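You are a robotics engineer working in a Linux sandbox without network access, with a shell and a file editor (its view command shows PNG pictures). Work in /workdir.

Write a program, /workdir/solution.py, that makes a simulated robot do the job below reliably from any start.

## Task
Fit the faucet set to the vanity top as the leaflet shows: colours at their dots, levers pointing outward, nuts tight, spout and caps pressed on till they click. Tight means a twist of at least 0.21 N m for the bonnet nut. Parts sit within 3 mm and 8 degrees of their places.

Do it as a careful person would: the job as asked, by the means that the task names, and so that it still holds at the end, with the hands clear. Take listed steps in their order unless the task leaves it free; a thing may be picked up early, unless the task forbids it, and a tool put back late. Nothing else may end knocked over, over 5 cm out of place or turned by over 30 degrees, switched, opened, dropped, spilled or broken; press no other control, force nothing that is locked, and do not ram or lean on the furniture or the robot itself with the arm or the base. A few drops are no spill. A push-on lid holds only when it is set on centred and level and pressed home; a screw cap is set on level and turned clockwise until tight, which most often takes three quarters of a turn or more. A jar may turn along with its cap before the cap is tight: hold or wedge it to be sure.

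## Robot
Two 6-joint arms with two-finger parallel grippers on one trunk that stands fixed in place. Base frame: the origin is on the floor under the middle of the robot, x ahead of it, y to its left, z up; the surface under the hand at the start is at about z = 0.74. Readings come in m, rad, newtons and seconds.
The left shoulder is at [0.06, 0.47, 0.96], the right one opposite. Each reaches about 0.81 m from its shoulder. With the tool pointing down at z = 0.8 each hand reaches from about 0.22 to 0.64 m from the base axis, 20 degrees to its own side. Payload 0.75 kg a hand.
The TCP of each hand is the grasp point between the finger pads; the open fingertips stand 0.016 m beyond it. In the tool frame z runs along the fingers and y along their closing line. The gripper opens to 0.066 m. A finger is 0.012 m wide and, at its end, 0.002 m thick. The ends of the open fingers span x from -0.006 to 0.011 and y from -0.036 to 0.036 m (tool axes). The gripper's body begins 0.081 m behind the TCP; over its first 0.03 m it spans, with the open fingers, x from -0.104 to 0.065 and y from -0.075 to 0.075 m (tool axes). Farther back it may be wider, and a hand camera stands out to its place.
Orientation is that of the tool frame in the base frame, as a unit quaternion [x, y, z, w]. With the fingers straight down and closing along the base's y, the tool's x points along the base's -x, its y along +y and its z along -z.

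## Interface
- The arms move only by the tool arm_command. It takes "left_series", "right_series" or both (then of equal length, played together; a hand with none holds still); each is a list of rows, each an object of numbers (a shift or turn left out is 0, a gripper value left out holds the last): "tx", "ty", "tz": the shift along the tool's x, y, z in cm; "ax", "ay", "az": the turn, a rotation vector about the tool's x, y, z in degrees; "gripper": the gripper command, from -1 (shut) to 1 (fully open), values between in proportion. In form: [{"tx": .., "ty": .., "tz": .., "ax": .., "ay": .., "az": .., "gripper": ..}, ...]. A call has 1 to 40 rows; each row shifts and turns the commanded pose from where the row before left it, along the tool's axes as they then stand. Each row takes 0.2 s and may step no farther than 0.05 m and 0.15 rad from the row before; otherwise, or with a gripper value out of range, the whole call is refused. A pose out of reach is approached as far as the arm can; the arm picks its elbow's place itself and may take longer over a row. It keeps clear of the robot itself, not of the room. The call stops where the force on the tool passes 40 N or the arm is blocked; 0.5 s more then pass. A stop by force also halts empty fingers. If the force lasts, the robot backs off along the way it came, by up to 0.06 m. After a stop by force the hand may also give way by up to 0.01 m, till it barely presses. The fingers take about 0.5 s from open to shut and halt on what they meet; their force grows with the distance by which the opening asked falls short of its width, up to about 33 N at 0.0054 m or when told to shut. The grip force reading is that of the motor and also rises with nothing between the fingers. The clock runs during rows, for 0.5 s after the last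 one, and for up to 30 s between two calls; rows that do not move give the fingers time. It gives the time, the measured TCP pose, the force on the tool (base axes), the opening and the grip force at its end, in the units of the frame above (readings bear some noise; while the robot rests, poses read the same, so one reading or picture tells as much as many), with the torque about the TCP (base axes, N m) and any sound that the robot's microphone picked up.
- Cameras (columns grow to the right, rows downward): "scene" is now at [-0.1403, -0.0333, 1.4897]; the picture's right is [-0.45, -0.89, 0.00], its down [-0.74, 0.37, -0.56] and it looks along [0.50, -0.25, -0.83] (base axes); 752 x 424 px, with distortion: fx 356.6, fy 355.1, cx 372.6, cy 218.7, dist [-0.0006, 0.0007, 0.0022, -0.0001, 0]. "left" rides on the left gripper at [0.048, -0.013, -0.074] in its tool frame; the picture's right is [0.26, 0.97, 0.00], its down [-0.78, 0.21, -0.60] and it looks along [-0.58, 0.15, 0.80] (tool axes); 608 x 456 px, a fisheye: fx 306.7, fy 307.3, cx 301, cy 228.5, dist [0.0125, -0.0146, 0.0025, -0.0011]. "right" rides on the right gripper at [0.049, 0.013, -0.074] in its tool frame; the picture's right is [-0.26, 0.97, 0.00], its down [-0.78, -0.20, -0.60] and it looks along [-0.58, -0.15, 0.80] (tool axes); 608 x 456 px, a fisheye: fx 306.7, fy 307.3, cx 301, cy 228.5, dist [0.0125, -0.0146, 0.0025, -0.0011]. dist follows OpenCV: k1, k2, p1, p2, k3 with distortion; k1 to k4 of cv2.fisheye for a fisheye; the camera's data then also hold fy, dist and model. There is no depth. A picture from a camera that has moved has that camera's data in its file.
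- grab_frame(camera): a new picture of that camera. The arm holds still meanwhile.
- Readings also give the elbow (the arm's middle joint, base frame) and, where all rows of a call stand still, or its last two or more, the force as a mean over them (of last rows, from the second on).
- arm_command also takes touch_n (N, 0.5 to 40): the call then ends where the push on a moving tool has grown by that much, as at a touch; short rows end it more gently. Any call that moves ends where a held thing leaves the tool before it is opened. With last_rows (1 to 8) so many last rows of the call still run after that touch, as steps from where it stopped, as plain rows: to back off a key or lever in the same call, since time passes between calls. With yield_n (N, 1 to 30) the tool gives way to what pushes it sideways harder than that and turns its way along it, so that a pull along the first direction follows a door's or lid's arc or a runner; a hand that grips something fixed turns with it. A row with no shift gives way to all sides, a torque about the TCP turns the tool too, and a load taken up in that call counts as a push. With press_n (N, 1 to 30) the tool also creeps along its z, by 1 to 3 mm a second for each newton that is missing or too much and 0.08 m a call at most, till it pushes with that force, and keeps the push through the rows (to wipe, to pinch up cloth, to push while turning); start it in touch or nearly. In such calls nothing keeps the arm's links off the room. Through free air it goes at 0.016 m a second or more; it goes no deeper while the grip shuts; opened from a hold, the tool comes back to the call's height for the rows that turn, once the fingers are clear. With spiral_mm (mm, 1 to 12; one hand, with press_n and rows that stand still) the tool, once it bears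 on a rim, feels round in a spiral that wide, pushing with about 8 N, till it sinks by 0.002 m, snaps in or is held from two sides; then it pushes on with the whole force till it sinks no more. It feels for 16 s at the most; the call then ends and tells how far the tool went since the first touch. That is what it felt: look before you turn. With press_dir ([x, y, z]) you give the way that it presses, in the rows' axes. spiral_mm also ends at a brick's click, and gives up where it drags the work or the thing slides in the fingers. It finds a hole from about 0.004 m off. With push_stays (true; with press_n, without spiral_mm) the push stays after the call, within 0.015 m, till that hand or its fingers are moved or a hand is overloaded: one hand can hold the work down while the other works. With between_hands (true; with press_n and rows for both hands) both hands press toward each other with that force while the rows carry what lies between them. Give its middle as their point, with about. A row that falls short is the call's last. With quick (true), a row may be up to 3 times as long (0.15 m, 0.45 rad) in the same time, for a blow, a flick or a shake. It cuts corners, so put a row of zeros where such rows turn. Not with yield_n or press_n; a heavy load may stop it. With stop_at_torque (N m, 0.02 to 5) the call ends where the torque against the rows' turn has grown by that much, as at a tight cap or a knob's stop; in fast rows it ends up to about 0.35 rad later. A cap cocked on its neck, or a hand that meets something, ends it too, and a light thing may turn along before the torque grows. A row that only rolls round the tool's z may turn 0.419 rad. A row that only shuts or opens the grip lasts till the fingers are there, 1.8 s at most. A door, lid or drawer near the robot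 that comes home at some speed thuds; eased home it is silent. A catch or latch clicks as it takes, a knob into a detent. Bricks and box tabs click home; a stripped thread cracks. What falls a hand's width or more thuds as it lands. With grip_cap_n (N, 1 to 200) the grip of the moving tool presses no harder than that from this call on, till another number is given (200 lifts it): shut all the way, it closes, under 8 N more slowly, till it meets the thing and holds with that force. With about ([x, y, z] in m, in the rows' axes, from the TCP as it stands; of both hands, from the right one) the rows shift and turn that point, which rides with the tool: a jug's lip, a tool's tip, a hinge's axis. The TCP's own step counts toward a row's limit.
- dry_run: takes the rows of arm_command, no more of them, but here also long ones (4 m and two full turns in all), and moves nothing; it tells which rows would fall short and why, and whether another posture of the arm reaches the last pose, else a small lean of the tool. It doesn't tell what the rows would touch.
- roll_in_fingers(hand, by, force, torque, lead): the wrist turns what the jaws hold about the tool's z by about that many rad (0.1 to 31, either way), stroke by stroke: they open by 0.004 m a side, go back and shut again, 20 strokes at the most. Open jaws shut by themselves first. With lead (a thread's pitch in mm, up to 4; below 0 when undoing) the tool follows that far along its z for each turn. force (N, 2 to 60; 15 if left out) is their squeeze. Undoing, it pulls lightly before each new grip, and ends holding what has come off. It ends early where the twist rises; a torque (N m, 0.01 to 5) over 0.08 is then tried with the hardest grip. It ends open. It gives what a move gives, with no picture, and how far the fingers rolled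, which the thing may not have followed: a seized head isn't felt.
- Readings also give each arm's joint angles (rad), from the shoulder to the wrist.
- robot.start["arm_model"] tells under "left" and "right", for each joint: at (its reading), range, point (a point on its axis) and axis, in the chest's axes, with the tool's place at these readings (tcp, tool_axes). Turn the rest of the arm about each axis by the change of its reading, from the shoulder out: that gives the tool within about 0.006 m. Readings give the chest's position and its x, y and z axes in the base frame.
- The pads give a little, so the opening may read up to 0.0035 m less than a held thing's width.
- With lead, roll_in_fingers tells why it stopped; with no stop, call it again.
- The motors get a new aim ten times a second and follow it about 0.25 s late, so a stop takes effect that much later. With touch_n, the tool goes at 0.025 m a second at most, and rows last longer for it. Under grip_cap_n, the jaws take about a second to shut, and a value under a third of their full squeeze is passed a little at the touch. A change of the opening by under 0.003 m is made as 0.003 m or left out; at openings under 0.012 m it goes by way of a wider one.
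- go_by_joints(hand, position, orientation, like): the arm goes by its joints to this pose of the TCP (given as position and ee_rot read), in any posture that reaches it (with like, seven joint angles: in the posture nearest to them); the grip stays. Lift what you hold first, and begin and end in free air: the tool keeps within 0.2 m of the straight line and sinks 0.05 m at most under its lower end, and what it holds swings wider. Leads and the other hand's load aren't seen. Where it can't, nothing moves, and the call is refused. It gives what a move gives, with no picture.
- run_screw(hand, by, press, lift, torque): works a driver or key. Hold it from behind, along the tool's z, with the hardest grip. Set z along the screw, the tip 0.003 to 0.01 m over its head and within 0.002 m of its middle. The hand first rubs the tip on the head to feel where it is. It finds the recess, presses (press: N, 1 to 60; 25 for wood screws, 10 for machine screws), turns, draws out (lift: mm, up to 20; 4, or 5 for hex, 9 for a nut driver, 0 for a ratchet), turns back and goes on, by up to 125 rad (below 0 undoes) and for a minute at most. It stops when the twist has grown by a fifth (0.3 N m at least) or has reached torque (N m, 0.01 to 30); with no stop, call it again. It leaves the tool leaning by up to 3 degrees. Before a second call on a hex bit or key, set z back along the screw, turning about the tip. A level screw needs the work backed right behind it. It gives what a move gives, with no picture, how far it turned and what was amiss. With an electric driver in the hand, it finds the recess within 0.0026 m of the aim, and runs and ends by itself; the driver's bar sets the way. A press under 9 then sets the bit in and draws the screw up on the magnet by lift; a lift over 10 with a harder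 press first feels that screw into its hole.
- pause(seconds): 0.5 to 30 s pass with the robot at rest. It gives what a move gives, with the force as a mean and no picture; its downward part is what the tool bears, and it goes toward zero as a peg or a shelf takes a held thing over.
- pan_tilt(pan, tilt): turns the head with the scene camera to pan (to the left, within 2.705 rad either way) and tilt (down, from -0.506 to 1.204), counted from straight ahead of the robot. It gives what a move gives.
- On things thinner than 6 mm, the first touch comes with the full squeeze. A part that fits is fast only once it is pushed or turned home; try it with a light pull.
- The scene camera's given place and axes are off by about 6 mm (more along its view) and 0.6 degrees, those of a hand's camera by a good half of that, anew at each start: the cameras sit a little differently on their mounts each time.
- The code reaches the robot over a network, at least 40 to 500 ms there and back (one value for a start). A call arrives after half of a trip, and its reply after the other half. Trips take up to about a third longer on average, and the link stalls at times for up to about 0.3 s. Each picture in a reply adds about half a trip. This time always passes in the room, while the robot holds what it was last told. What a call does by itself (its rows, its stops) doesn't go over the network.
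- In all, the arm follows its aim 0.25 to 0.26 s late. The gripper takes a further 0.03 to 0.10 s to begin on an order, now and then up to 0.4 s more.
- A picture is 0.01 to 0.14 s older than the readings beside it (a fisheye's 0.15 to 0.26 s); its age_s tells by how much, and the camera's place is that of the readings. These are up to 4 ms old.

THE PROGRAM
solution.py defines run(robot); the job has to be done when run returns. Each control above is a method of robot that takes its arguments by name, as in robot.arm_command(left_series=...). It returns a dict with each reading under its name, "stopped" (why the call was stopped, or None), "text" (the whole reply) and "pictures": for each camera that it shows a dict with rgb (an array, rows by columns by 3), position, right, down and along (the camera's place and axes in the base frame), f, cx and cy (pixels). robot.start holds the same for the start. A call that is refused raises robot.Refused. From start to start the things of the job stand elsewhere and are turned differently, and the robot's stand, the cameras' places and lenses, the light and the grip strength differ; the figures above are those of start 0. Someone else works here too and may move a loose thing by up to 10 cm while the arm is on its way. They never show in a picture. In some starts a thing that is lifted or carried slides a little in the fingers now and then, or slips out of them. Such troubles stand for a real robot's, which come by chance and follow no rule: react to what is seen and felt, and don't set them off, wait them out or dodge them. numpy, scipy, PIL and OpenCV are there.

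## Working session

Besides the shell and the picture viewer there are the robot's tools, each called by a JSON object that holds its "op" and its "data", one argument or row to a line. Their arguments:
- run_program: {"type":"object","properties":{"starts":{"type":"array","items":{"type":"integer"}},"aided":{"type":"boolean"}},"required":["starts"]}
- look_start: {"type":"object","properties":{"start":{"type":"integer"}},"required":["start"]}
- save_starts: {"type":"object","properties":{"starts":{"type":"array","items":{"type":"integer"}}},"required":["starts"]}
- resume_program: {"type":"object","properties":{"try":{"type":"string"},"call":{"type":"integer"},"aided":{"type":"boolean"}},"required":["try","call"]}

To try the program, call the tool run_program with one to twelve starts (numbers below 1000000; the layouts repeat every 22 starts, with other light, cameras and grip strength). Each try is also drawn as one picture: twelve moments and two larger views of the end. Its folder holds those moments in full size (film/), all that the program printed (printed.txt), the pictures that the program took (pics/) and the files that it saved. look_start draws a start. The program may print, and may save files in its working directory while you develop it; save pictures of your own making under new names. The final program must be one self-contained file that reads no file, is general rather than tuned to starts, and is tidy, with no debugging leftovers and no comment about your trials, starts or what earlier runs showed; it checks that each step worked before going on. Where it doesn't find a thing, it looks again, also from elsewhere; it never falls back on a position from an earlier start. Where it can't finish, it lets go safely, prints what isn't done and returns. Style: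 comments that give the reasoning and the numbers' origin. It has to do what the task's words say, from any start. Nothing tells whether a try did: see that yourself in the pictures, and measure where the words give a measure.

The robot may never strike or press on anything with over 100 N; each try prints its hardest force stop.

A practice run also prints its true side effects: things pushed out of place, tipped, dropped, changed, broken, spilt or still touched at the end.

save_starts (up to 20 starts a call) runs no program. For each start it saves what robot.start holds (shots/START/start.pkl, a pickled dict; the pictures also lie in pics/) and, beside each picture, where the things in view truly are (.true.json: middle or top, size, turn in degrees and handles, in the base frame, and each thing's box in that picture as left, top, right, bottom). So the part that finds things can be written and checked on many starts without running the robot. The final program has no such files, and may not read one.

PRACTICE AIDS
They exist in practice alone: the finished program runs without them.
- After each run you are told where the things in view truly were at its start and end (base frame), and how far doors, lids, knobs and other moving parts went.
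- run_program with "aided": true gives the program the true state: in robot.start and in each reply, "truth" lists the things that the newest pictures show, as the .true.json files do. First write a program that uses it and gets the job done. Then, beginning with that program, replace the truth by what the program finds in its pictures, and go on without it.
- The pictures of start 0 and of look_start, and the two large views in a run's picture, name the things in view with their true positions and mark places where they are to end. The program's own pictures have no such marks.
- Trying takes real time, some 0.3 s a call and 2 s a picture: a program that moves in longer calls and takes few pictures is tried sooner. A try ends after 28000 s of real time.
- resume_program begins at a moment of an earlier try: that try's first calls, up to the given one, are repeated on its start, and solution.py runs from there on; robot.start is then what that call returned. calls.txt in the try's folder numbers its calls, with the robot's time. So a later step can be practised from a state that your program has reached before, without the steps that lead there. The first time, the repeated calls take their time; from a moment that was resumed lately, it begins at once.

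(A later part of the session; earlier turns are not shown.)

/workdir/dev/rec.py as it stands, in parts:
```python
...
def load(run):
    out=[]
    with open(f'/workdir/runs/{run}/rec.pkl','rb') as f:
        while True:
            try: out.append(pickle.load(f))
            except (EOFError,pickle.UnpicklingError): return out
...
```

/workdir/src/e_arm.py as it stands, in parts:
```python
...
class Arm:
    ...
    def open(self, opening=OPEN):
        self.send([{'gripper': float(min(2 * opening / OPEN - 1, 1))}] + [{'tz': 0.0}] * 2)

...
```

{"op": "run_program", "data": {
  "starts": [18,0,1,4],
  "aided": true
}}

```text
start 18: the program ran to its end; ended at 539 s after 269 calls; force stops 0; side effects: none; picture: runs/021_start18/film.png
truly, at the start (base frame, m): red-banded cartridge middle [0.532, -0.11, 0.782], turned -76.0 degrees; handle bell middle [0.411, 0.004, 0.763], turned -67.0 degrees; faucet lever middle [0.525, -0.682, 0.766], turned -116.0 degrees; blue-banded cartridge middle [0.503, 0.006, 0.782], turned -76.0 degrees; handle bell middle [0.361, -0.726, 0.763], turned -85.0 degrees; base ring middle [0.313, -0.096, 0.744], turned -105.0 degrees; base ring middle [0.278, -0.61, 0.744], turned -81.0 degrees; base ring middle [0.287, 0.05, 0.744], turned -102.0 degrees; seal sleeve middle [0.262, -0.033, 0.749], turned -75.0 degrees; lift pin middle [0.518, -0.052, 0.79], turned -76.0 degrees; drain stopper middle [0.337, -0.814, 0.762], turned -119.0 degrees; bonnet nut middle [0.423, -0.108, 0.749], turned -110.0 degrees; red index cap middle [0.255, -0.767, 0.747], turned -67.0 degrees; blue index cap middle [0.382, 0.068, 0.747], turned -95.0 degrees; faucet spout middle [0.519, -0.79, 0.829], turned -116.0 degrees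; drilled block middle [0.518, -0.052, 0.754], turned -76.0 degrees
truly, at the end (base frame, m): red-banded cartridge middle [0.477, -0.248, 0.867], turned -121.0 degrees; handle bell middle [0.411, 0.004, 0.763], turned -67.0 degrees; faucet lever middle [0.525, -0.682, 0.766], turned -116.0 degrees; blue-banded cartridge middle [0.478, -0.451, 0.867], turned -104.0 degrees; handle bell middle [0.361, -0.726, 0.763], turned -85.0 degrees; faucet lever middle [0.596, -0.717, 0.766], turned -116.0 degrees; base ring middle [0.313, -0.096, 0.744], turned -105.0 degrees; base ring middle [0.278, -0.61, 0.744], turned -81.0 degrees; base ring middle [0.287, 0.05, 0.744], turned -102.0 degrees; seal sleeve middle [0.262, -0.033, 0.749], turned -75.0 degrees; lift pin middle [0.518, -0.052, 0.79], turned -76.0 degrees; drain stopper middle [0.337, -0.814, 0.762], turned -119.0 degrees; bonnet nut middle [0.478, -0.248, 0.853], turned 176.0 degrees; bonnet nut middle [0.464, -0.593, 0.749], turned -75.0 degrees; blue index cap middle [0.382, 0.068, 0.747], turned -95.0 degrees; faucet spout middle [0.519, -0.79, 0.829], turned -116.0 degrees

start 0: the program ran to its end; ended at 513 s after 258 calls; force stops 0; side effects: none; picture: runs/021_start0/film.png
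truly, at the start (base frame, m): red-banded cartridge middle [0.458, -0.014, 0.782], turned -122.0 degrees; handle bell middle [0.362, 0.064, 0.763], turned -74.0 degrees; faucet lever middle [0.528, -0.6, 0.766], turned -97.0 degrees; blue-banded cartridge middle [0.522, 0.088, 0.782], turned -122.0 degrees; handle bell middle [0.34, -0.662, 0.763], turned -75.0 degrees; faucet lever middle [0.607, -0.61, 0.766], turned -97.0 degrees; base ring middle [0.238, -0.037, 0.744], turned -73.0 degrees; base ring middle [0.294, -0.549, 0.744], turned -91.0 degrees; base ring middle [0.23, 0.096, 0.744], turned -101.0 degrees; seal sleeve middle [0.294, 0.074, 0.749], turned -76.0 degrees; lift pin middle [0.49, 0.037, 0.79], turned -122.0 degrees; drain stopper middle [0.342, -0.769, 0.762], turned -77.0 degrees; bonnet nut middle [0.362, -0.069, 0.749], turned -70.0 degrees; red index cap middle [0.235, -0.691, 0.747], turned -88.0 degrees; blue index cap middle [0.334, 0.164, 0.747], turned -57.0 degrees; faucet spout middle [0.557, -0.704, 0.829], turned -97.0 degrees
truly, at the end (base frame, m): red-banded cartridge middle [0.428, -0.198, 0.867], turned -135.0 degrees; handle bell middle [0.362, 0.064, 0.763], turned -74.0 degrees; faucet lever middle [0.528, -0.6, 0.766], turned -97.0 degrees; blue-banded cartridge middle [0.428, -0.402, 0.867], turned 151.0 degrees; handle bell middle [0.34, -0.662, 0.763], turned -75.0 degrees; faucet lever middle [0.607, -0.61, 0.766], turned -97.0 degrees; base ring middle [0.238, -0.037, 0.744], turned -73.0 degrees; base ring middle [0.294, -0.549, 0.744], turned -91.0 degrees; base ring middle [0.23, 0.096, 0.744], turned -101.0 degrees; seal sleeve middle [0.294, 0.074, 0.749], turned -76.0 degrees; lift pin middle [0.49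, 0.037, 0.79], turned -122.0 degrees; bonnet nut middle [0.428, -0.198, 0.853], turned -148.0 degrees; blue index cap middle [0.334, 0.164, 0.747], turned -57.0 degrees; faucet spout middle [0.557, -0.704, 0.829], turned -97.0 degrees; leaflet middle [0.655, -0.3, 0.873], turned -90.0 degrees; drilled block middle [0.49, 0.037, 0.754], turned -122.0 degrees

start 1: the program ran to its end; ended at 130 s after 64 calls; force stops 0; side effects: none; picture: runs/021_start1/film.png
truly, at the start (base frame, m): red-banded cartridge middle [0.632, 0.121, 0.782], turned -81.0 degrees; handle bell middle [0.512, 0.147, 0.763], turned -93.0 degrees; faucet lever middle [0.553, -0.499, 0.766], turned -90.0 degrees; blue-banded cartridge middle [0.613, 0.24, 0.782], turned -81.0 degrees; handle bell middle [0.412, -0.563, 0.763], turned -75.0 degrees; faucet lever middle [0.633, -0.499, 0.766], turned -90.0 degrees; base ring middle [0.404, 0.098, 0.744], turned -89.0 degrees; base ring middle [0.377, -0.462, 0.744], turned -89.0 degrees; base ring middle [0.402, 0.199, 0.744], turned -74.0 degrees; seal sleeve middle [0.3, 0.152, 0.749], turned -99.0 degrees; lift pin middle [0.623, 0.18, 0.79], turned -81.0 degrees; drain stopper middle [0.44, -0.685, 0.762], turned -57.0 degrees; bonnet nut middle [0.511, 0.053, 0.749], turned -118.0 degrees; red index cap middle [0.398, -0.629, 0.747], turned -93.0 degrees; bonnet nut middle [0.488, -0.436, 0.749], turned -105.0 degrees; blue index cap middle [0.498, 0.281, 0.747], turned -94.0 degrees
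truly, at the end (base frame, m): red-banded cartridge middle [0.418, -0.116, 0.784], turned 72.0 degrees; handle bell middle [0.512, 0.147, 0.763], turned -93.0 degrees; faucet lever middle [0.553, -0.499, 0.766], turned -90.0 degrees; blue-banded cartridge middle [0.613, 0.241, 0.782], turned -81.0 degrees; faucet lever middle [0.633, -0.499, 0.766], turned -90.0 degrees; base ring middle [0.404, 0.098, 0.744], turned -89.0 degrees; base ring middle [0.377, -0.462, 0.744], turned -89.0 degrees; base ring middle [0.402, 0.199, 0.744], turned -74.0 degrees; lift pin middle [0.622, 0.181, 0.79], turned -81.0 degrees; drain stopper middle [0.44, -0.685, 0.762], turned -57.0 degrees; bonnet nut middle [0.511, 0.053, 0.749], turned -118.0 degrees; red index cap middle [0.398, -0.629, 0.747], turned -93.0 degrees; bonnet nut middle [0.488, -0.436, 0.749], turned -105.0 degrees; blue index cap middle [0.498, 0.281, 0.747], turned -94.0 degrees; faucet spout middle [0.596, -0.599, 0.829], turned -90.0 degrees; drilled block middle [0.622, 0.181, 0.754], turned -81.0 degrees

start 4: the program ran to its end; ended at 274 s after 166 calls; force stops 0; side effects: none; picture: runs/021_start4/film.png
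truly, at the start (base frame, m): red-banded cartridge middle [0.618, 0.078, 0.782], turned -120.0 degrees; handle bell middle [0.523, 0.13, 0.763], turned -76.0 degrees; faucet lever middle [0.65, -0.556, 0.766], turned -86.0 degrees; blue-banded cartridge middle [0.677, 0.182, 0.782], turned -120.0 degrees; handle bell middle [0.531, -0.5, 0.763], turned -96.0 degrees; faucet lever middle [0.73, -0.551, 0.766], turned -86.0 degrees; base ring middle [0.441, -0.012, 0.744], turned -81.0 degrees; base ring middle [0.454, -0.503, 0.744], turned -94.0 degrees; base ring middle [0.429, 0.091, 0.744], turned -55.0 degrees; seal sleeve middle [0.339, 0.084, 0.749], turned -113.0 degrees; lift pin middle [0.648, 0.13, 0.79], turned -120.0 degrees; drain stopper middle [0.471, -0.634, 0.762], turned -106.0 degrees; bonnet nut middle [0.517, 0.005, 0.749], turned -90.0 degrees; red index cap middle [0.366, -0.527, 0.747], turned -84.0 degrees; bonnet nut middle [0.386, -0.48, 0.749], turned -76.0 degrees; blue index cap middle [0.445, 0.19, 0.747], turned -64.0 degrees
truly, at the end (base frame, m): red-banded cartridge middle [0.578, -0.148, 0.867], turned -166.0 degrees; handle bell middle [0.523, 0.13, 0.763], turned -76.0 degrees; faucet lever middle [0.65, -0.556, 0.766], turned -86.0 degrees; blue-banded cartridge middle [0.577, -0.352, 0.867], turned -174.0 degrees; handle bell middle [0.531, -0.5, 0.763], turned -96.0 degrees; faucet lever middle [0.73, -0.551, 0.766], turned -86.0 degrees; base ring middle [0.441, -0.012, 0.744], turned -81.0 degrees; base ring middle [0.454, -0.503, 0.744], turned -94.0 degrees; base ring middle [0.429, 0.091, 0.744], turned -55.0 degrees; seal sleeve middle [0.339, 0.084, 0.749], turned -113.0 degrees; lift pin middle [0.646, 0.131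, 0.79], turned -120.0 degrees; drain stopper middle [0.471, -0.634, 0.762], turned -106.0 degrees; bonnet nut middle [0.517, 0.005, 0.749], turned -90.0 degrees; red index cap middle [0.366, -0.527, 0.747], turned -84.0 degrees; bonnet nut middle [0.386, -0.48, 0.749], turned -76.0 degrees; blue index cap middle [0.445, 0.19, 0.747], turned -64.0 degrees
```

```bash
cd /workdir && for s in 18 0 1 4; do echo "== $s"; cut -c1-260 runs/021_start$s/out.txt; done
```

```text
== 18
19 parts [ 0.48 -0.35  0.82]
33 PLAN red cartridge (533 -109 746) cost (0.6) t15 right tilt 16 q (0.6 0.9 1.0 0.2 1.0 -0.8) (0.5 0.4 1.7 -0.0 0.8 -0.0) to (479 -248 831)
36   sight red cartridge 0.67/1.00 (1.2 2.3 -0.8)
42   ease (-0.5 0.9 0.6)2 43   shut 11.2 of 13.0 33.4
46   hand 0.64/0.66 (5.4 -0.4 7.5) d (0.5 -0.4 -2.8) rot (-1.2 2.7 0.4) w11.2
46   vanity 0.66/0.56 (-0.2 -0.0 1.0)
50   ease (-0.6 0.3 0.6)0  59   lower 10 free 0.4 max 1.9 (-0.1 0.6 0.5)1 (0.2 0.8 0.5)3 (1.4 1.3 0.2)6
64   vanity 0.69/0.56 (0.1 0.2 0.3)
  done 0.61 (1.3 -0.2 -1.3) (-1.2 -0.1 -0.0) cartridge (478 -248 867) t0 y-119.0
64 PLAN blue cartridge (505 6 746) cost (1.1) t16 right tilt 24 q (0.9 1.0 0.8 -0.2 0.9 0.5) (0.1 0.1 2.1 -0.1 0.5 0.1) to (479 -451 831)
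67   sight blue cartridge 0.59/1.00 (2.8 1.9 -0.7)
73   ease (-0.6 0.7 -1.1)1 74   shut 11.2 of 13.0 33.2
77   hand 0.64/0.64 (3.2 -0.7 7.3) d (-0.2 -0.7 -1.7) rot (-1.0 3.5 0.5) w11.2
77   vanity 0.63/0.71 (-0.3 -0.4 -0.0)
81   ease (-0.7 -0.6 -0.9)0  91   lower 11 free 0.2 max 2.7 (1.3 -0.1 0.7)1 (1.5 -0.2 -0.3)2 (2.7 -0.2 -0.7)6
96   vanity 0.66/0.62 (-0.0 -0.2 0.2)
  done 0.67 (2.9 -0.8 -1.9) (-0.8 -1.2 0.0) cartridge (478 -451 867) t0 y-104.0
96 PLAN bonnet nut (424 -107 740) cost (0.4) t17 right tilt 0 q (0.8 0.8 1.3 -0.1 1.0 -0.8) (0.5 0.5 1.4 -0.0 1.2 -0.0) to (479 -248 849)
99   sight bonnet nut 0.62/1.00 (-0.5 -0.0 0.3)
105   ease (1.2 0.9 0.8)-0 106   shut 30.1 of 32.2 33.4
109   hand 0.70/0.78 (5.1 -0.4 9.5) d (0.2 -0.4 -0.2) rot (-0.2 2.2 -0.0) w30.1
109   vanity 0.71/0.79 (0.1 0.3 0.4)
113   ease (-0.5 0.5 -1.0)1  127   lower 15 free 1.3 max 1.2 (0.3 0.4 3.2)1 (0.7 -0.1 0.7)2 (0.9 -0.2 0.6)6
129   strokes 41 (0.0)
133   ease (0.1 0.4 -0.6)1 135   turn 0:10 1:7 1:5 2:9 2:9 3:9 3:17 3:14 
150   ease (0.1 -0.0 -0.1)2 152   turn 0:15 1:12 2:9 2:7 2:9 3:13 3:0 3:5 
166   ease (-0.7 -0.6 -0.1)2 168   turn 1:3 1:8 2:1 2:3 2:14 3:7 3:9 3:8 
182   ease (0.3 0.6 0.7)1 184   turn 1:13 1:10 1:12 2:6 3:13 4:13 
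197   ease (0.2 0.1 0.3)1 199   turn 0:-3 0:-4 0:10 0:3 0:13 0:4 0:3 0:-4 0:1 0:10 0:13 0:5 0:-2 
217   ease (-0.9 -0.5 0.1)2 219   turn 1:13 1:5 1:13 2:6 2:9 3:10 3:6 3:4 
234   ease (0.5 0.1 -0.8)1 236   turn 1:14 1:15 1:8 2:13 2:12 3:-11 
247   ease (0.0 -0.1 0.2)1 249   turn 0:28 0:41 0:44 0:44 

257   vanity 0.76/0.24 (-0.1 -0.1 0.1)
  done 0.85 (-0.1 0.3 -0.1) (1.3 0.6 -0.0) cartridge (477 -248 867) t0 y-121.0; nut (478 -248 853) t0 y176.0
257 PLAN bonnet nut (367 -620 740) cost (0.2) t20 right tilt 0 q (-0.4 0.4 2.1 -0.0 0.6 0.9) (0.1 0.4 1.7 -0.0 1.1 0.1) to (479 -451 849)
261   sight bonnet nut 0.75/1.00 (0.5 -0.8 -0.7)
266   ease (0.3 -1.1 0.3)1 267   shut 30.7 of 32.2 32.9
269   fail
Traceback (most recent call last):
  File "/workdir/src/e_arm.py", line 183, in follow
    return self.drive(aims, **options)
           ~~~~~~~~~~^^^^^^^^^^^^^^^^^
  File "/workdir/src/e_arm.py", line 169, in drive
    raise Trouble(f'the {self.side} hand was stopped: {stopped}')
<run_path>.Trouble: the right hand was stopped: stopped in row 4 (right hand): the held thing left the tool; the commanded pose is now the measured one
== 0
19 parts [ 0.42 -0.3   0.83]
33 PLAN red cartridge (453 -13 746) cost (0.3) t14 right tilt 16 q (0.9 0.9 1.1 0.0 0.9 -0.2) (0.6 0.3 1.8 0.0 0.7 -0.2) to (422 -198 831)
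36   sight red cartridge 0.69/1.00 (0.8 3.2 -1.0)
42   ease (-1.0 -0.4 -1.0)2 43   shut 10.9 of 13.0 33.0
46   hand 0.55/0.66 (4.5 -0.4 7.2) d (1.5 -0.4 -2.1) rot (-0.3 2.6 0.1) w10.9
46   vanity 0.61/0.49 (-0.4 0.4 1.0)
50   ease (-0.6 -0.4 0.4)1  60   lower 11 free 0.7 max 1.9 (0.7 0.1 1.9)1 (1.5 0.3 -0.6)2 (1.8 0.6 -0.7)5
65   vanity 0.66/0.44 (0.0 0.3 0.2)
  done 0.59 (0.7 0.7 -0.1) (0.2 -0.2 0.0) cartridge (428 -198 867) t0 y-135.0
65 PLAN blue cartridge (517 89 746) cost (1.9) t16 left tilt 16 q (-0.7 0.9 1.1 0.1 0.9 -0.2) (-1.1 0.6 1.8 -0.3 0.6 1.0) to (222 31 740)
69   sight blue cartridge 0.75/1.00 (1.4 0.0 -1.4)
75   ease (-0.9 -0.2 -0.9)2 76   shut 10.9 of 13.0 32.5
79   hand 0.60/0.72 (3.0 0.1 8.4) d (-0.1 0.1 -0.9) rot (-0.3 1.1 0.1) w10.9
79   vanity 0.60/0.16 (-0.6 -0.3 0.8)
83   ease (-0.1 1.7 -0.6)0  88   lower 3 free 0.2 max 1.7 (-0.1 1.7 3.4)0 (0.9 -0.7 1.7)0 (1.0 -1.1 1.1)4
88 PLAN blue cartridge (223 30 740) cost (0.0) t17 right tilt 0 q (1.3 0.8 1.2 -0.0 1.1 0.8) (0.2 0.2 1.9 -0.0 1.0 -0.1) to (422 -401 831)
92   sight blue cartridge 0.67/1.00 (2.5 0.9 0.1)
97   ease (0.2 -0.5 -0.1)2 98   shut 10.9 of 13.0 33.2
101   hand 0.61/0.56 (4.2 -0.3 7.6) d (0.3 -0.3 -2.4) rot (-0.6 1.5 -0.0) w10.9
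101   vanity 0.68/0.67 (0.0 -0.2 -0.0)
106   ease (-0.4 0.7 1.0)1  115   lower 10 free 1.1 max 1.1 (0.2 0.4 3.5)1 (0.0 0.2 0.9)1 (0.2 0.1 0.0)6
120   vanity 0.72/0.61 (0.0 0.1 -0.0)
  done 0.75 (2.8 -0.4 -1.3) (-0.5 -2.2 0.0) cartridge (428 -402 867) t0 y151.0
120 PLAN bonnet nut (356 -67 740) cost (0.7) t18 right tilt -16 q (1.0 1.0 1.0 -0.2 1.3 -0.5) (0.6 0.7 1.2 0.0 1.5 0.1) to (422 -198 849)
123   sight bonnet nut 0.85/1.00 (0.1 0.2 0.7)
128   ease (-0.5 -0.5 -0.4)2 129   shut 30.4 of 32.2 32.9
132   hand 0.78/0.78 (4.5 0.2 7.5) d (0.8 0.2 -1.0) rot (-2.0 -1.1 -0.6) w30.4
132   vanity 0.73/0.69 (0.5 0.0 0.2)
137   ease (-0.1 -0.3 -0.8)1  150   lower 14 free 1.5 max 1.1 (0.3 0.3 5.2)1 (0.3 0.9 1.5)2 (0.5 0.9 1.4)7
152   strokes 41 (0.0)
156   ease (0.1 -0.2 -0.2)2 158   turn 0:11 0:3 1:-1 1:3 1:3 1:2 1:11 2:7 
171   ease (-0.1 -0.6 0.6)1 173   turn 0:0 0:3 1:10 1:6 1:0 1:1 1:5 1:2 
188   ease (0.0 -0.1 -0.6)1 190   turn 0:8 1:13 1:0 1:4 1:3 2:9 1:8 2:4 
205   ease (0.3 0.2 0.7)2 207   turn 0:11 1:11 1:9 1:4 1:8 1:11 1:-1 1:-2 
222   ease (-0.2 0.2 -0.6)1 224   turn 0:3 1:9 1:7 1:3 1:8 1:8 1:10 1:4 
238   ease (0.4 0.7 0.7)2 240   turn 0:9 1:0 1:14 1:-5 
249   ease (0.1 -0.5 0.2)1 251   turn 0:29 0:45 0:50 

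258   vanity 0.76/0.24 (-0.2 0.0 0.1)
  done 0.82 (-0.1 0.1 -0.1) (1.0 0.9 -0.0) cartridge (428 -198 867) t0 y-135.0; nut (428 -198 853) t0 y-148.0
258 PLAN bonnet nut (204 -527 740) cost (inf) t21 
258   fail
Traceback (most recent call last):
  File "/workdir/src/m_job.py", line 164, in fetch
    carry = self.plan(part, goal)
  File "/workdir/src/m_job.py", line 104, in plan
    raise Trouble(f'no way was found to carry the {kind.name}')
<run_path>.Trouble: no way was found to carry the bonnet nut
== 1
19 parts [ 0.52 -0.2   0.83]
33 PLAN red cartridge (628 118 746) cost (3.2) t15 left tilt 32 q (-0.6 1.0 0.8 0.4 0.8 -0.8) (-1.1 0.7 1.2 -0.0 0.7 0.0) to (324 -113 825)
37   sight red cartridge 0.63/1.00 (2.2 0.6 -0.1)
44   ease (-0.3 0.5 -2.1)1 45   shut 11.1 of 13.0 33.4
48   hand 0.69/0.75 (2.0 0.4 7.1) d (-0.6 0.4 -1.3) rot (1.5 3.9 -0.9) w11.1
48   vanity 0.71/0.19 (-0.1 0.4 -0.1)
54   ease (-0.1 0.4 -0.6)1  60   lower 4 free 1.4 max 1.9 (0.9 -1.4 2.7)1 (0.4 -1.2 1.3)2 (0.5 -1.9 1.4)4
60 PLAN red cartridge (324 -115 825) cost (0.3) t16 right tilt 16 q (0.9 0.3 1.9 0.1 0.7 -0.0) (0.7 0.7 1.1 0.0 1.0 0.2) to (523 -102 831)
64   sight red cartridge 0.13/1.00 (-1.6 -1.3 -0.2)
64   fail
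Traceback (most recent call last):
  File "/workdir/src/m_job.py", line 165, in fetch
    self.pick(part, carry)
    ~~~~~~~~~^^^^^^^^^^^^^
  File "/workdir/src/m_job.py", line 117, in pick
    raise Trouble(f'the {part.kind.name} is not where it was')
<run_path>.Trouble: the red cartridge is not where it was
== 4
19 parts [ 0.57 -0.26  0.83]
33 PLAN red cartridge (614 72 746) cost (3.1) t15 left tilt 32 q (-0.6 1.0 0.9 0.1 0.6 -0.2) (-1.1 0.8 1.0 0.1 0.7 -0.2) to (383 -105 825)
37   sight red cartridge 0.63/1.00 (0.6 -0.1 0.2)
43   ease (-0.7 0.2 0.1)2 44   shut 10.9 of 13.0 33.1
47   hand 0.63/0.78 (1.0 0.2 10.6) d (-2.5 0.2 0.1) rot (0.4 3.8 -0.2) w10.9
47   vanity 0.75/0.11 (0.3 0.2 -0.1)
51   ease (-0.0 -1.0 0.7)1  56   lower 3 free 0.9 max 1.0 (-0.0 -1.0 4.7)1 (-0.5 -0.4 2.4)1 (-0.2 -0.6 1.4)3
56 PLAN red cartridge (383 -106 825) cost (0.4) t16 right tilt 16 q (0.8 0.4 1.7 0.1 0.8 0.0) (0.5 0.8 1.0 0.1 1.1 0.1) to (573 -155 831)
60   sight red cartridge 0.71/1.00 (1.9 3.1 -0.7)
66   ease (-0.1 0.1 -0.4)2 67   shut 11.2 of 13.0 33.1
70   hand 0.64/0.70 (3.5 -0.3 7.1) d (-0.4 -0.3 -2.5) rot (-0.1 2.4 0.0) w11.2
70   vanity 0.62/0.57 (0.2 0.8 0.8)
73   ease (-1.7 -2.0 -0.0)-1  75   lower 2 free -1.5 max 2.6 (-1.7 -2.0 26.0)-1 (0.9 1.0 26.6)1
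75   wiggle (0.3 -0.4 25.9)-0 (-1.1 -1.3 23.7)2 
 77   lower 1 free 2.4 max 1.7 (-1.1 -1.3 23.7)2
77   wiggle (-1.0 -1.3 23.8)0 (-0.9 -1.4 23.6)1 (0.0 -1.2 21.5)1 
 80   lower 1 free 1.0 max 1.2 (0.0 -1.2 21.5)1
80   wiggle (-2.3 -2.7 19.8)0 (-2.0 -2.1 18.4)0 
 84   lower 2 free 0.2 max 2.9 (-2.0 -2.1 18.4)0 (-1.7 -2.4 15.2)1
84   hand 0.61/0.64 (3.7 -0.3 6.6) d (0.3 -0.0 -0.5) rot (-0.5 -4.6 0.2) w11.2
84   vanity 0.62/0.58 (-0.0 0.3 0.2)
88   ease (-1.1 -0.4 -1.9)-0  95   lower 7 free -0.3 max 1.2 (-0.2 -0.2 15.9)0 (-0.0 0.0 13.3)1 (0.6 0.1 9.3)2
95   wiggle (0.1 -0.5 5.3)-1 
 98   lower 4 free -0.6 max 0.5 (0.2 -0.5 5.1)1 (0.2 -0.3 2.7)1 (0.3 -0.1 1.2)3
103   vanity 0.64/0.60 (0.5 0.1 0.1)
  done 0.49 (0.0 -0.8 -0.5) (-1.1 0.7 -0.0) cartridge (578 -148 867) t0 y-166.0
103 PLAN blue cartridge (676 176 746) cost (2.8) t19 left tilt 32 q (-0.4 1.1 0.8 -0.3 0.7 0.5) (-1.1 0.8 1.0 0.1 0.7 -0.2) to (383 -105 825)
107   sight blue cartridge 0.66/1.00 (0.2 -0.2 -0.3)
113   ease (-1.1 -0.5 -1.4)1 114   shut 11.2 of 13.0 33.1
117   hand 0.64/0.75 (0.3 0.2 9.5) d (-2.7 0.2 0.5) rot (-0.4 3.2 0.2) w11.2
117   vanity 0.64/0.13 (0.2 0.2 -0.0)
121   ease (-0.4 -0.0 -1.1)1  127   lower 4 free 0.9 max 2.0 (-0.5 -0.3 1.5)1 (-0.2 -1.1 0.9)2 (0.4 -1.9 0.8)3
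127 PLAN blue cartridge (384 -107 825) cost (0.0) t20 right tilt 0 q (0.8 0.6 1.4 0.1 1.2 0.0) (0.2 0.7 1.1 0.1 1.3 -0.0) to (572 -358 831)
131   sight blue cartridge 0.71/1.00 (1.6 3.1 -0.3)
137   ease (0.3 0.3 0.1)2 138   shut 10.9 of 13.0 33.0
141   hand 0.62/0.61 (5.2 -0.3 8.7) d (0.8 -0.3 -1.5) rot (0.7 -1.3 -0.0) w10.9
141   vanity 0.66/0.71 (0.0 -0.5 0.3)
144   ease (-0.6 -0.5 -0.8)0  148   lower 4 free 0.5 max 1.4 (0.8 -0.3 23.6)1 (1.2 0.0 23.0)2 (1.4 -0.1 22.6)3
148   wiggle (1.4 -0.2 22.5)2 (1.0 -0.8 22.3)3 (-2.0 -1.4 18.0)1 
 154   lower 4 free 0.6 max 4.1 (-3.2 -1.9 15.8)1 (-3.7 -1.8 11.5)2 (-3.3 -2.1 9.3)6
154   wiggle (-3.2 -2.1 9.0)5 (-2.4 -1.8 8.1)4 (0.8 -0.9 6.0)2 
 158   lower 2 free 2.3 max 2.3 (0.8 -0.9 6.0)2 (2.2 -0.6 5.0)3
158   wiggle (0.5 -0.5 3.2)-1 (-0.4 -1.2 3.1)-0 (-0.6 -1.3 1.8)1 
 161   lower 2 free 1.3 max 1.5 (-0.6 -1.3 1.8)1 (0.3 -1.5 0.1)6
166   vanity 0.69/0.66 (0.1 -0.0 0.2)
  done 0.70 (1.9 -0.4 -0.3) (-0.2 -2.1 -0.0) cartridge (577 -352 867) t0 y-174.0
166 PLAN bonnet nut (513 -1 740) cost (inf) t21 
166   fail
Traceback (most recent call last):
  File "/workdir/src/m_job.py", line 164, in fetch
    carry = self.plan(part, goal)
  File "/workdir/src/m_job.py", line 104, in plan
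    raise Trouble(f'no way was found to carry the {kind.name}')
<run_path>.Trouble: no way was found to carry the bonnet nut
```

```bash
cd /workdir && ls runs/021_start1 runs/021_start1/tr runs/021_start1/film; tail -8 runs/021_start1/calls.txt; python3 - <<'E'
import pickle
T=pickle.load(open('dev/truth.pkl','rb'))
print(type(T)); 
k=list(T)[0]; print(k, T[k] if not isinstance(T,list) else T[0])
E
```

```text
runs/021_start1:
calls.txt
done_33.pkl
film
film.png
out.txt
pics
printed.txt
rec.pkl
solution.py
tr

runs/021_start1/film:
00_0s.png
01_13s.png
02_20s.png
03_36s.png
04_49s.png
05_59s.png
06_72s.png
07_85s.png
08_100s.png
09_112s.png
10_119s.png
11_130s.png

runs/021_start1/tr:
0037_see.png
0048_hand.png
0064_see.png
57 113.8 s arm_command
58 115.2 s arm_command
59 116.8 s arm_command
60 118.6 s arm_command
61 120.1 s arm_command
62 125.6 s arm_command
63 129.4 s arm_command
64 129.7 s grab_frame
<class 'dict'>
0 [{'name': 'red-banded cartridge', 'centre': [0.458, -0.014, 0.782], 'size': [0.021, 0.021, 0.073], 'yaw': -122.0, 'tilt': 0, 'foot_top_z': [0.746, 0.819]}, {'name': 'handle bell', 'centre': [0.362, 0.064, 0.763], 'size': [0.051, 0.051, 0.046], 'yaw': -74.0, 'tilt': 0, 'foot_top_z': [0.74, 0.786], 'box': [215, 70, 265, 118]}, {'name': 'faucet lever', 'centre': [0.528, -0.6, 0.766], 'size': [0.084, 0.024, 0.016], 'yaw': -97.0, 'tilt': 2, 'foot_top_z': [0.756, 0.775]}, {'name': 'blue-banded cartridge', 'centre': [0.522, 0.088, 0.782], 'size': [0.021, 0.021, 0.073], 'yaw': -122.0, 'tilt': 0, 'foot_top_z': [0.746, 0.819], 'box': [227, 220, 246, 254]}, {'name': 'handle bell', 'centre': [0.34, -0.662, 0.763], 'size': [0.051, 0.051, 0.046], 'yaw': -75.0, 'tilt': 0, 'foot_top_z': [0.74, 0.786]}, {'name': 'faucet lever', 'centre': [0.607, -0.61, 0.766], 'size':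 [0.084, 0.024, 0.016], 'yaw': -97.0, 'tilt': 2, 'foot_top_z': [0.756, 0.775]}, {'name': 'base ring', 'centre': [0.238, -0.037, 0.744], 'size': [0.053, 0.053, 0.008], 'yaw': -73.0, 'tilt': 0, 'foot_top_z': [0.74, 0.748], 'box': [138, -52, 205, 7]}, {'name': 'base ring', 'centre': [0.294, -0.549, 0.744], 'size': [0.053, 0.053, 0.008], 'yaw': -91.0, 'tilt': 0, 'foot_top_z': [0.74, 0.748]}, {'name': 'base ring', 'centre': [0.23, 0.096, 0.744], 'size': [0.053, 0.053, 0.008], 'yaw': -101.0, 'tilt': 0, 'foot_top_z': [0.74, 0.748], 'box': [269, -38, 325, 9]}, {'name': 'seal sleeve', 'centre': [0.294, 0.074, 0.749], 'size': [0.024, 0.024, 0.018], 'yaw': -76.0, 'tilt': 0, 'foot_top_z': [0.74, 0.758], 'box': [248, 24, 274, 48]}, {'name': 'lift pin', 'centre': [0.49, 0.037, 0.79], 'size': [0.013, 0.013, 0.088], 'yaw': -122.0, 'tilt': 0, 'foot_top_z': [0.746, 0.834], 'box': [180, 195, 202, 234]}, {'name': 'drain stopper', 'centre': [0.342, -0.769, 0.762], 'size': [0.038, 0.038, 0.045], 'yaw': -77.0, 'tilt': 0, 'foot_top_z': [0.74, 0.785]}, {'name': 'bonnet nut', 'centre': [0.362, -0.069, 0.749], 'size': [0.032, 0.032, 0.018], 'yaw': -70.0, 'tilt': 0, 'foot_top_z': [0.74, 0.758], 'box': [112, 63, 149, 98]}, {'name': 'red index cap', 'centre': [0.235, -0.691, 0.747], 'size': [0.018, 0.018, 0.014], 'yaw': -88.0, 'tilt': 0, 'foot_top_z': [0.74, 0.753]}, {'name': 'blue index cap', 'centre': [0.334, 0.164, 0.747], 'size': [0.018, 0.018, 0.014], 'yaw': -57.0, 'tilt': 0, 'foot_top_z': [0.74, 0.753], 'box': [326, 82, 345, 100]}, {'name': 'faucet spout', 'centre': [0.557, -0.704, 0.829], 'size': [0.05, 0.126, 0.142], 'yaw': -97.0, 'tilt': 0, 'foot_top_z': [0.758, 0.9]}]
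```

View /workdir/runs/021_start1/film.png

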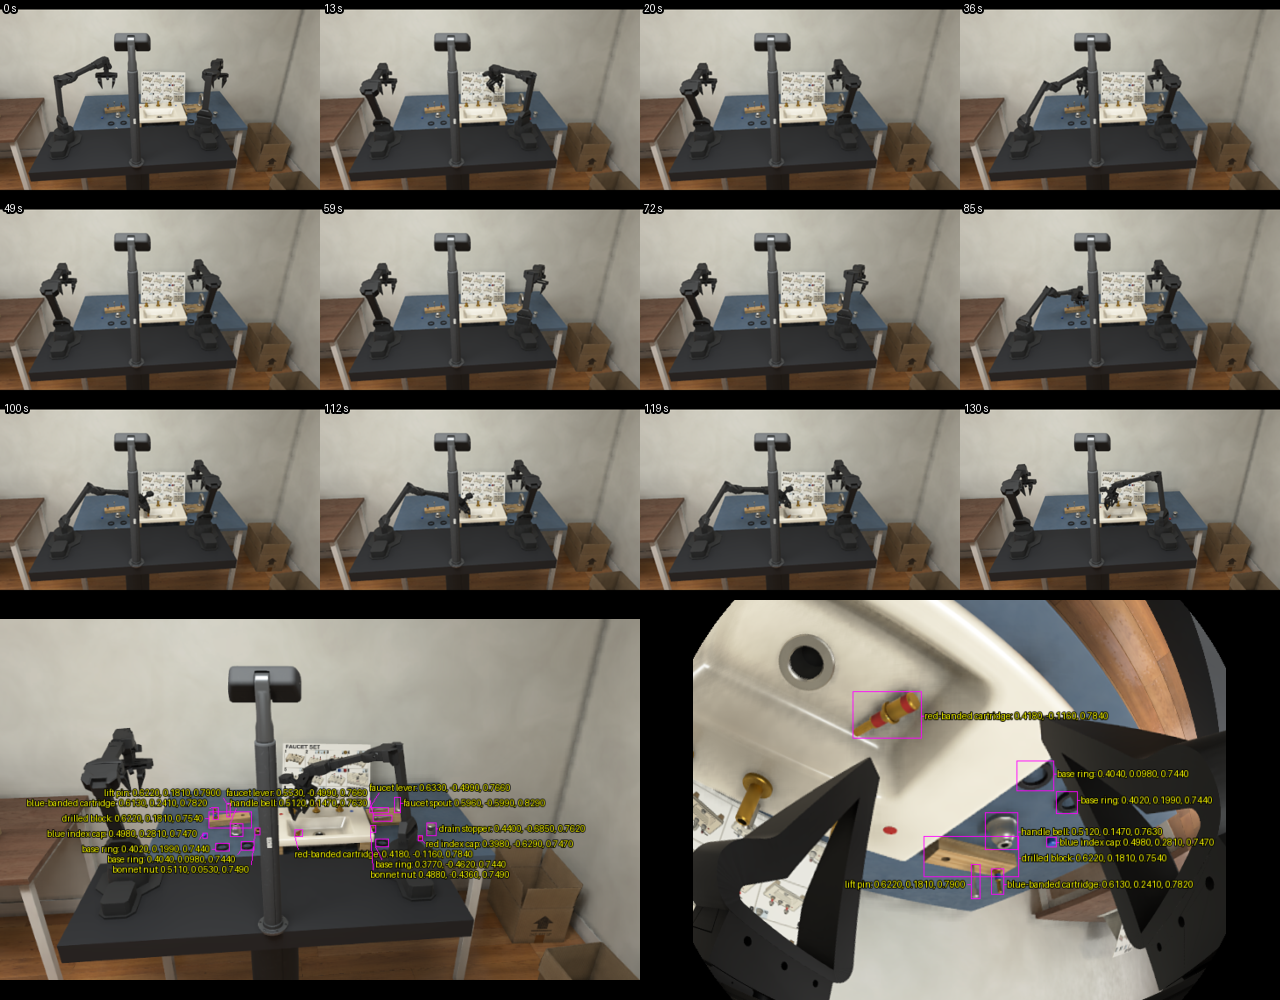

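```bash
cd /workdir && cat > dev/e1.py <<'E'
import sys;sys.path.insert(0,'/workdir/dev')
import rec,numpy as np
from scipy.spatial.transform import Rotation
np.set_printoptions(precision=1,suppress=True,linewidth=200)
L=rec.load(sys.argv[1]);a,b=int(sys.argv[2]),int(sys.argv[3]);s=sys.argv[4] if len(sys.argv)>4 else 'right'
for i in range(a,min(b+1,len(L))):
    n,k,r=L[i]
    if s+'_position' not in r: print(i,n);continue
    rows=k.get(s+'_series',[]);t=' / '.join(l for l in r['text'].split('\n') if not l.startswith(('left_','right_','chest','head','clock','right joints','left joints')))
    print(i,n,len(rows),{a:b for a,b in k.items() if 'series' not in a},r['clock'],np.array(r[s+'_position'])*1000,'z',Rotation.from_quat(r[s+'_ee_rot']).as_matrix()[:,2]*57.3,'F',np.array(r[s+'_force']),'w%.1f'%(r[s+'_gripper_width']*1000),t[:200])
E
python3 dev/e1.py 021_start1 54 63 left; python3 dev/e1.py 021_start18 265 270
```

```text
54 arm_command 3 {} 109.5 [ 326.6 -107.7  876.1] z [ 14.8 -30.5 -46.2] F [-0.7  3.5  3.5] w11.1 
55 arm_command 3 {} 111.0 [ 327.3 -108.9  875.4] z [ 15.1 -31.1 -45.7] F [ 1.5 -0.4  3.4] w11.1 
56 arm_command 3 {} 112.3 [ 327.  -108.7  874.1] z [ 15.  -31.  -45.8] F [-3.   5.6  3.4] w11.1 
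57 arm_command 3 {} 113.8 [ 327.1 -109.1  874.1] z [ 15.1 -31.2 -45.6] F [ 1.6 -2.6  7.4] w11.1 
58 arm_command 3 {} 115.2 [ 326.8 -108.9  874.1] z [ 14.9 -31.1 -45.8] F [-3.1  4.7 -0.8] w11.1 
59 arm_command 3 {} 116.8 [ 327.6 -109.3  874.5] z [ 15.1 -31.2 -45.6] F [ 2.2 -4.6  2.2] w29.1 
60 arm_command 5 {} 118.6 [ 326.9 -109.9  932. ] z [ 14.6 -30.8 -46.1] F [ 0.7 -1.  -5.9] w29.1 
61 arm_command 0 {} 120.1 [ 326.9 -110.6  933.2] z [ 14.7 -30.9 -46. ] F [ 1.8 -2.2 -6.2] w29.1 
62 arm_command 23 {} 125.6 [ 301.2  473.3 1071.6] z [  0.4  -2.5 -57.2] F [8.2 0.1 2.4] w29.1 
63 arm_command 0 {} 129.4 [ 300.6  473.4 1071.4] z [  0.4  -2.5 -57.2] F [ 6.  -0.7  1.6] w29.1 
265 arm_command 4 {} 530.9 [ 368.4 -621.3  763.4] z [ -0.7  -1.3 -57.3] F [-1.2  1.2  4.7] w47.7 
266 arm_command 4 {} 532.5 [ 367.1 -622.2  759.7] z [ -1.3  -1.8 -57.3] F [-1.9  0.8  4.1] w47.7 
267 arm_command 4 {'grip_cap_n': 200.0} 534.3 [ 367.3 -621.7  759.5] z [ -1.3  -1.8 -57.3] F [-3.5  1.   4.2] w30.7 
268 arm_command 7 {} 536.5 [ 367.2 -621.2  793.2] z [ -1.2  -1.7 -57.3] F [ 1.   1.3 -8.8] w30.7 
269 arm_command 22 {} 538.6 [ 364.  -622.8  885.4] z [ -1.9  -2.  -57.2] F [ 2.7 -1.1  1.6] w0.0 stopped in row 4 (right hand): the held thing left the tool; the commanded pose is now the measured one
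```

```bash
cd /workdir && python3 - <<'E'
import sys;sys.path.insert(0,'dev')
import rec
L=rec.load('021_start18')
for i,(n,k,r) in enumerate(L):
    if i>255 or i<40:
        t=[(x['centre'],x['yaw'],x['tilt']) for x in r.get('truth',[]) if 'nut' in x['name']]
        if t: print(i,n,t)
print(L[-1][2]['text'])
L=rec.load('021_start1')
for i,(n,k,r) in enumerate(L):
    if i>45:
        t=[(x['centre'],x['yaw'],x['tilt']) for x in r.get('truth',[]) if 'red-b' in x['name']]
        if t: print(i,n,t, list(r['pictures']))
E
```

```text
0 start [([0.423, -0.108, 0.749], -110.0, 0)]
1 arm_command [([0.423, -0.108, 0.749], -110.0, 0)]
2 arm_command [([0.423, -0.108, 0.749], -110.0, 0)]
3 grab_frame [([0.423, -0.108, 0.749], -110.0, 0)]
4 arm_command [([0.423, -0.108, 0.749], -110.0, 0)]
5 grab_frame [([0.423, -0.108, 0.749], -110.0, 0), ([0.367, -0.62, 0.749], -75.0, 0)]
6 arm_command [([0.423, -0.108, 0.749], -110.0, 0), ([0.367, -0.62, 0.749], -75.0, 0)]
7 grab_frame [([0.423, -0.108, 0.749], -110.0, 0), ([0.367, -0.62, 0.749], -75.0, 0)]
8 arm_command [([0.423, -0.108, 0.749], -110.0, 0), ([0.367, -0.62, 0.749], -75.0, 0)]
9 grab_frame [([0.423, -0.108, 0.749], -110.0, 0), ([0.367, -0.62, 0.749], -75.0, 0)]
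10 arm_command [([0.423, -0.108, 0.749], -110.0, 0), ([0.367, -0.62, 0.749], -75.0, 0)]
11 arm_command [([0.423, -0.108, 0.749], -110.0, 0), ([0.367, -0.62, 0.749], -75.0, 0)]
12 grab_frame [([0.423, -0.108, 0.749], -110.0, 0), ([0.367, -0.62, 0.749], -75.0, 0)]
13 arm_command [([0.423, -0.108, 0.749], -110.0, 0), ([0.367, -0.62, 0.749], -75.0, 0)]
14 grab_frame [([0.423, -0.108, 0.749], -110.0, 0), ([0.367, -0.62, 0.749], -75.0, 0)]
15 arm_command [([0.423, -0.108, 0.749], -110.0, 0), ([0.367, -0.62, 0.749], -75.0, 0)]
16 grab_frame [([0.423, -0.108, 0.749], -110.0, 0), ([0.367, -0.62, 0.749], -75.0, 0)]
17 arm_command [([0.423, -0.108, 0.749], -110.0, 0), ([0.367, -0.62, 0.749], -75.0, 0)]
18 grab_frame [([0.423, -0.108, 0.749], -110.0, 0), ([0.367, -0.62, 0.749], -75.0, 0)]
19 arm_command [([0.423, -0.108, 0.749], -110.0, 0), ([0.367, -0.62, 0.749], -75.0, 0)]
20 grab_frame [([0.423, -0.108, 0.749], -110.0, 0), ([0.367, -0.62, 0.749], -75.0, 0)]
21 arm_command [([0.423, -0.108, 0.749], -110.0, 0), ([0.367, -0.62, 0.749], -75.0, 0)]
22 grab_frame [([0.423, -0.108, 0.749], -110.0, 0), ([0.367, -0.62, 0.749], -75.0, 0)]
23 arm_command [([0.423, -0.108, 0.749], -110.0, 0), ([0.367, -0.62, 0.749], -75.0, 0)]
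24 grab_frame [([0.423, -0.108, 0.749], -110.0, 0), ([0.367, -0.62, 0.749], -75.0, 0)]
25 arm_command [([0.423, -0.108, 0.749], -110.0, 0), ([0.367, -0.62, 0.749], -75.0, 0)]
26 arm_command [([0.423, -0.108, 0.749], -110.0, 0), ([0.367, -0.62, 0.749], -75.0, 0)]
27 grab_frame [([0.423, -0.108, 0.749], -110.0, 0), ([0.367, -0.62, 0.749], -75.0, 0)]
28 arm_command [([0.423, -0.108, 0.749], -110.0, 0), ([0.367, -0.62, 0.749], -75.0, 0)]
29 grab_frame [([0.423, -0.108, 0.749], -110.0, 0), ([0.367, -0.62, 0.749], -75.0, 0)]
30 arm_command [([0.423, -0.108, 0.749], -110.0, 0), ([0.367, -0.62, 0.749], -75.0, 0)]
31 grab_frame [([0.423, -0.108, 0.749], -110.0, 0), ([0.367, -0.62, 0.749], -75.0, 0)]
32 arm_command [([0.423, -0.108, 0.749], -110.0, 0), ([0.367, -0.62, 0.749], -75.0, 0)]
33 grab_frame [([0.423, -0.108, 0.749], -110.0, 0), ([0.367, -0.62, 0.749], -75.0, 0)]
34 arm_command [([0.423, -0.108, 0.749], -110.0, 0), ([0.367, -0.62, 0.749], -75.0, 0)]
35 arm_command [([0.423, -0.108, 0.749], -110.0, 0), ([0.367, -0.62, 0.749], -75.0, 0)]
36 grab_frame [([0.423, -0.108, 0.749], -110.0, 0)]
37 arm_command [([0.423, -0.108, 0.749], -110.0, 0)]
38 arm_command [([0.423, -0.108, 0.749], -110.0, 0)]
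39 arm_command [([0.423, -0.108, 0.749], -110.0, 0)]
256 arm_command [([0.478, -0.248, 0.853], 176.0, 0)]
257 grab_frame [([0.478, -0.248, 0.853], 176.0, 0)]
258 arm_command [([0.478, -0.248, 0.853], 176.0, 0)]
259 arm_command [([0.478, -0.248, 0.853], 176.0, 0)]
260 arm_command [([0.478, -0.248, 0.853], 176.0, 0)]
261 grab_frame [([0.478, -0.248, 0.853], 176.0, 0), ([0.367, -0.62, 0.749], -75.0, 0)]
262 arm_command [([0.478, -0.248, 0.853], 176.0, 0), ([0.367, -0.62, 0.749], -75.0, 0)]
263 arm_command [([0.478, -0.248, 0.853], 176.0, 0), ([0.367, -0.62, 0.749], -75.0, 0)]
264 arm_command [([0.478, -0.248, 0.853], 176.0, 0), ([0.367, -0.62, 0.749], -75.0, 0)]
265 arm_command [([0.478, -0.248, 0.853], 176.0, 0), ([0.367, -0.62, 0.749], -75.0, 0)]
266 arm_command [([0.478, -0.248, 0.853], 176.0, 0), ([0.367, -0.62, 0.749], -75.0, 0)]
267 arm_command [([0.478, -0.248, 0.853], 176.0, 0), ([0.366, -0.62, 0.749], -75.0, 0)]
268 arm_command [([0.478, -0.248, 0.853], 176.0, 0), ([0.366, -0.619, 0.783], -74.0, 0)]
269 arm_command [([0.478, -0.248, 0.853], 176.0, 0), ([0.464, -0.593, 0.749], -75.0, 180)]
clock: 538.6
left_position: [0.2951, 0.4717, 1.0773]
left_ee_rot: [0.015, 1.0, -0.003, -0.01]
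left_force: [1.1, 0.2, 0.6]
left_ft_torque: [0.02, 0.0, -0.01]
left_gripper_width: 0.066
left_grip_force: 0.0
left_joint angles: [-0.012, -0.394, 0.0, 1.909, 0.007, 1.648, -0.042]
left_elbow: [-0.0011, 0.4689, 1.2601]
right_position: [0.364, -0.6228, 0.8854]
right_ee_rot: [0.594, 0.804, -0.024, -0.003]
right_force: [2.7, -1.1, 1.6]
right_ft_torque: [0.19, 0.21, -0.06]
right_gripper_width: 0.0
right_grip_force: 26.1
right_joint angles: [-0.438, 0.115, 0.0, 2.046, -0.054, 0.997, 0.862]
right_elbow: [0.145, -0.51, 1.2509]
right joints allow a turn about the tool's z of: [2.094, -3.84]
chest position: [-0.0, 0.0001, 0.9601]
chest axes: [[1.0, 0.0, 0.0], [0.0, 1.0, 0.0], [0.0, 0.0, 1.0]]
stopped in row 4 (right hand): the held thing left the tool; the commanded pose is now the measured one
46 arm_command [([0.632, 0.121, 0.814], -80.0, 1)] []
47 arm_command [([0.328, -0.104, 0.876], -142.0, 1)] []
48 grab_frame [([0.328, -0.104, 0.876], -142.0, 1)] ['left']
49 arm_command [([0.328, -0.107, 0.868], -141.0, 2)] []
50 arm_command [([0.326, -0.108, 0.866], -141.0, 3)] []
51 arm_command [([0.326, -0.108, 0.866], -141.0, 3)] []
52 arm_command [([0.327, -0.108, 0.866], -141.0, 4)] []
53 arm_command [([0.327, -0.108, 0.866], -141.0, 4)] []
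54 arm_command [([0.327, -0.108, 0.864], -141.0, 4)] []
55 arm_command [([0.328, -0.11, 0.863], -141.0, 4)] []
56 arm_command [([0.328, -0.11, 0.862], -141.0, 4)] []
57 arm_command [([0.328, -0.11, 0.862], -142.0, 4)] []
58 arm_command [([0.328, -0.11, 0.862], -142.0, 4)] []
59 arm_command [([0.338, -0.114, 0.86], -140.0, 13)] []
60 arm_command [([0.418, -0.116, 0.784], 72.0, 98)] []
61 arm_command [([0.418, -0.116, 0.784], 72.0, 98)] []
62 arm_command [([0.418, -0.116, 0.784], 72.0, 98)] []
63 arm_command [([0.418, -0.116, 0.784], 72.0, 98)] []
64 grab_frame [([0.418, -0.116, 0.784], 72.0, 98)] ['right']
```

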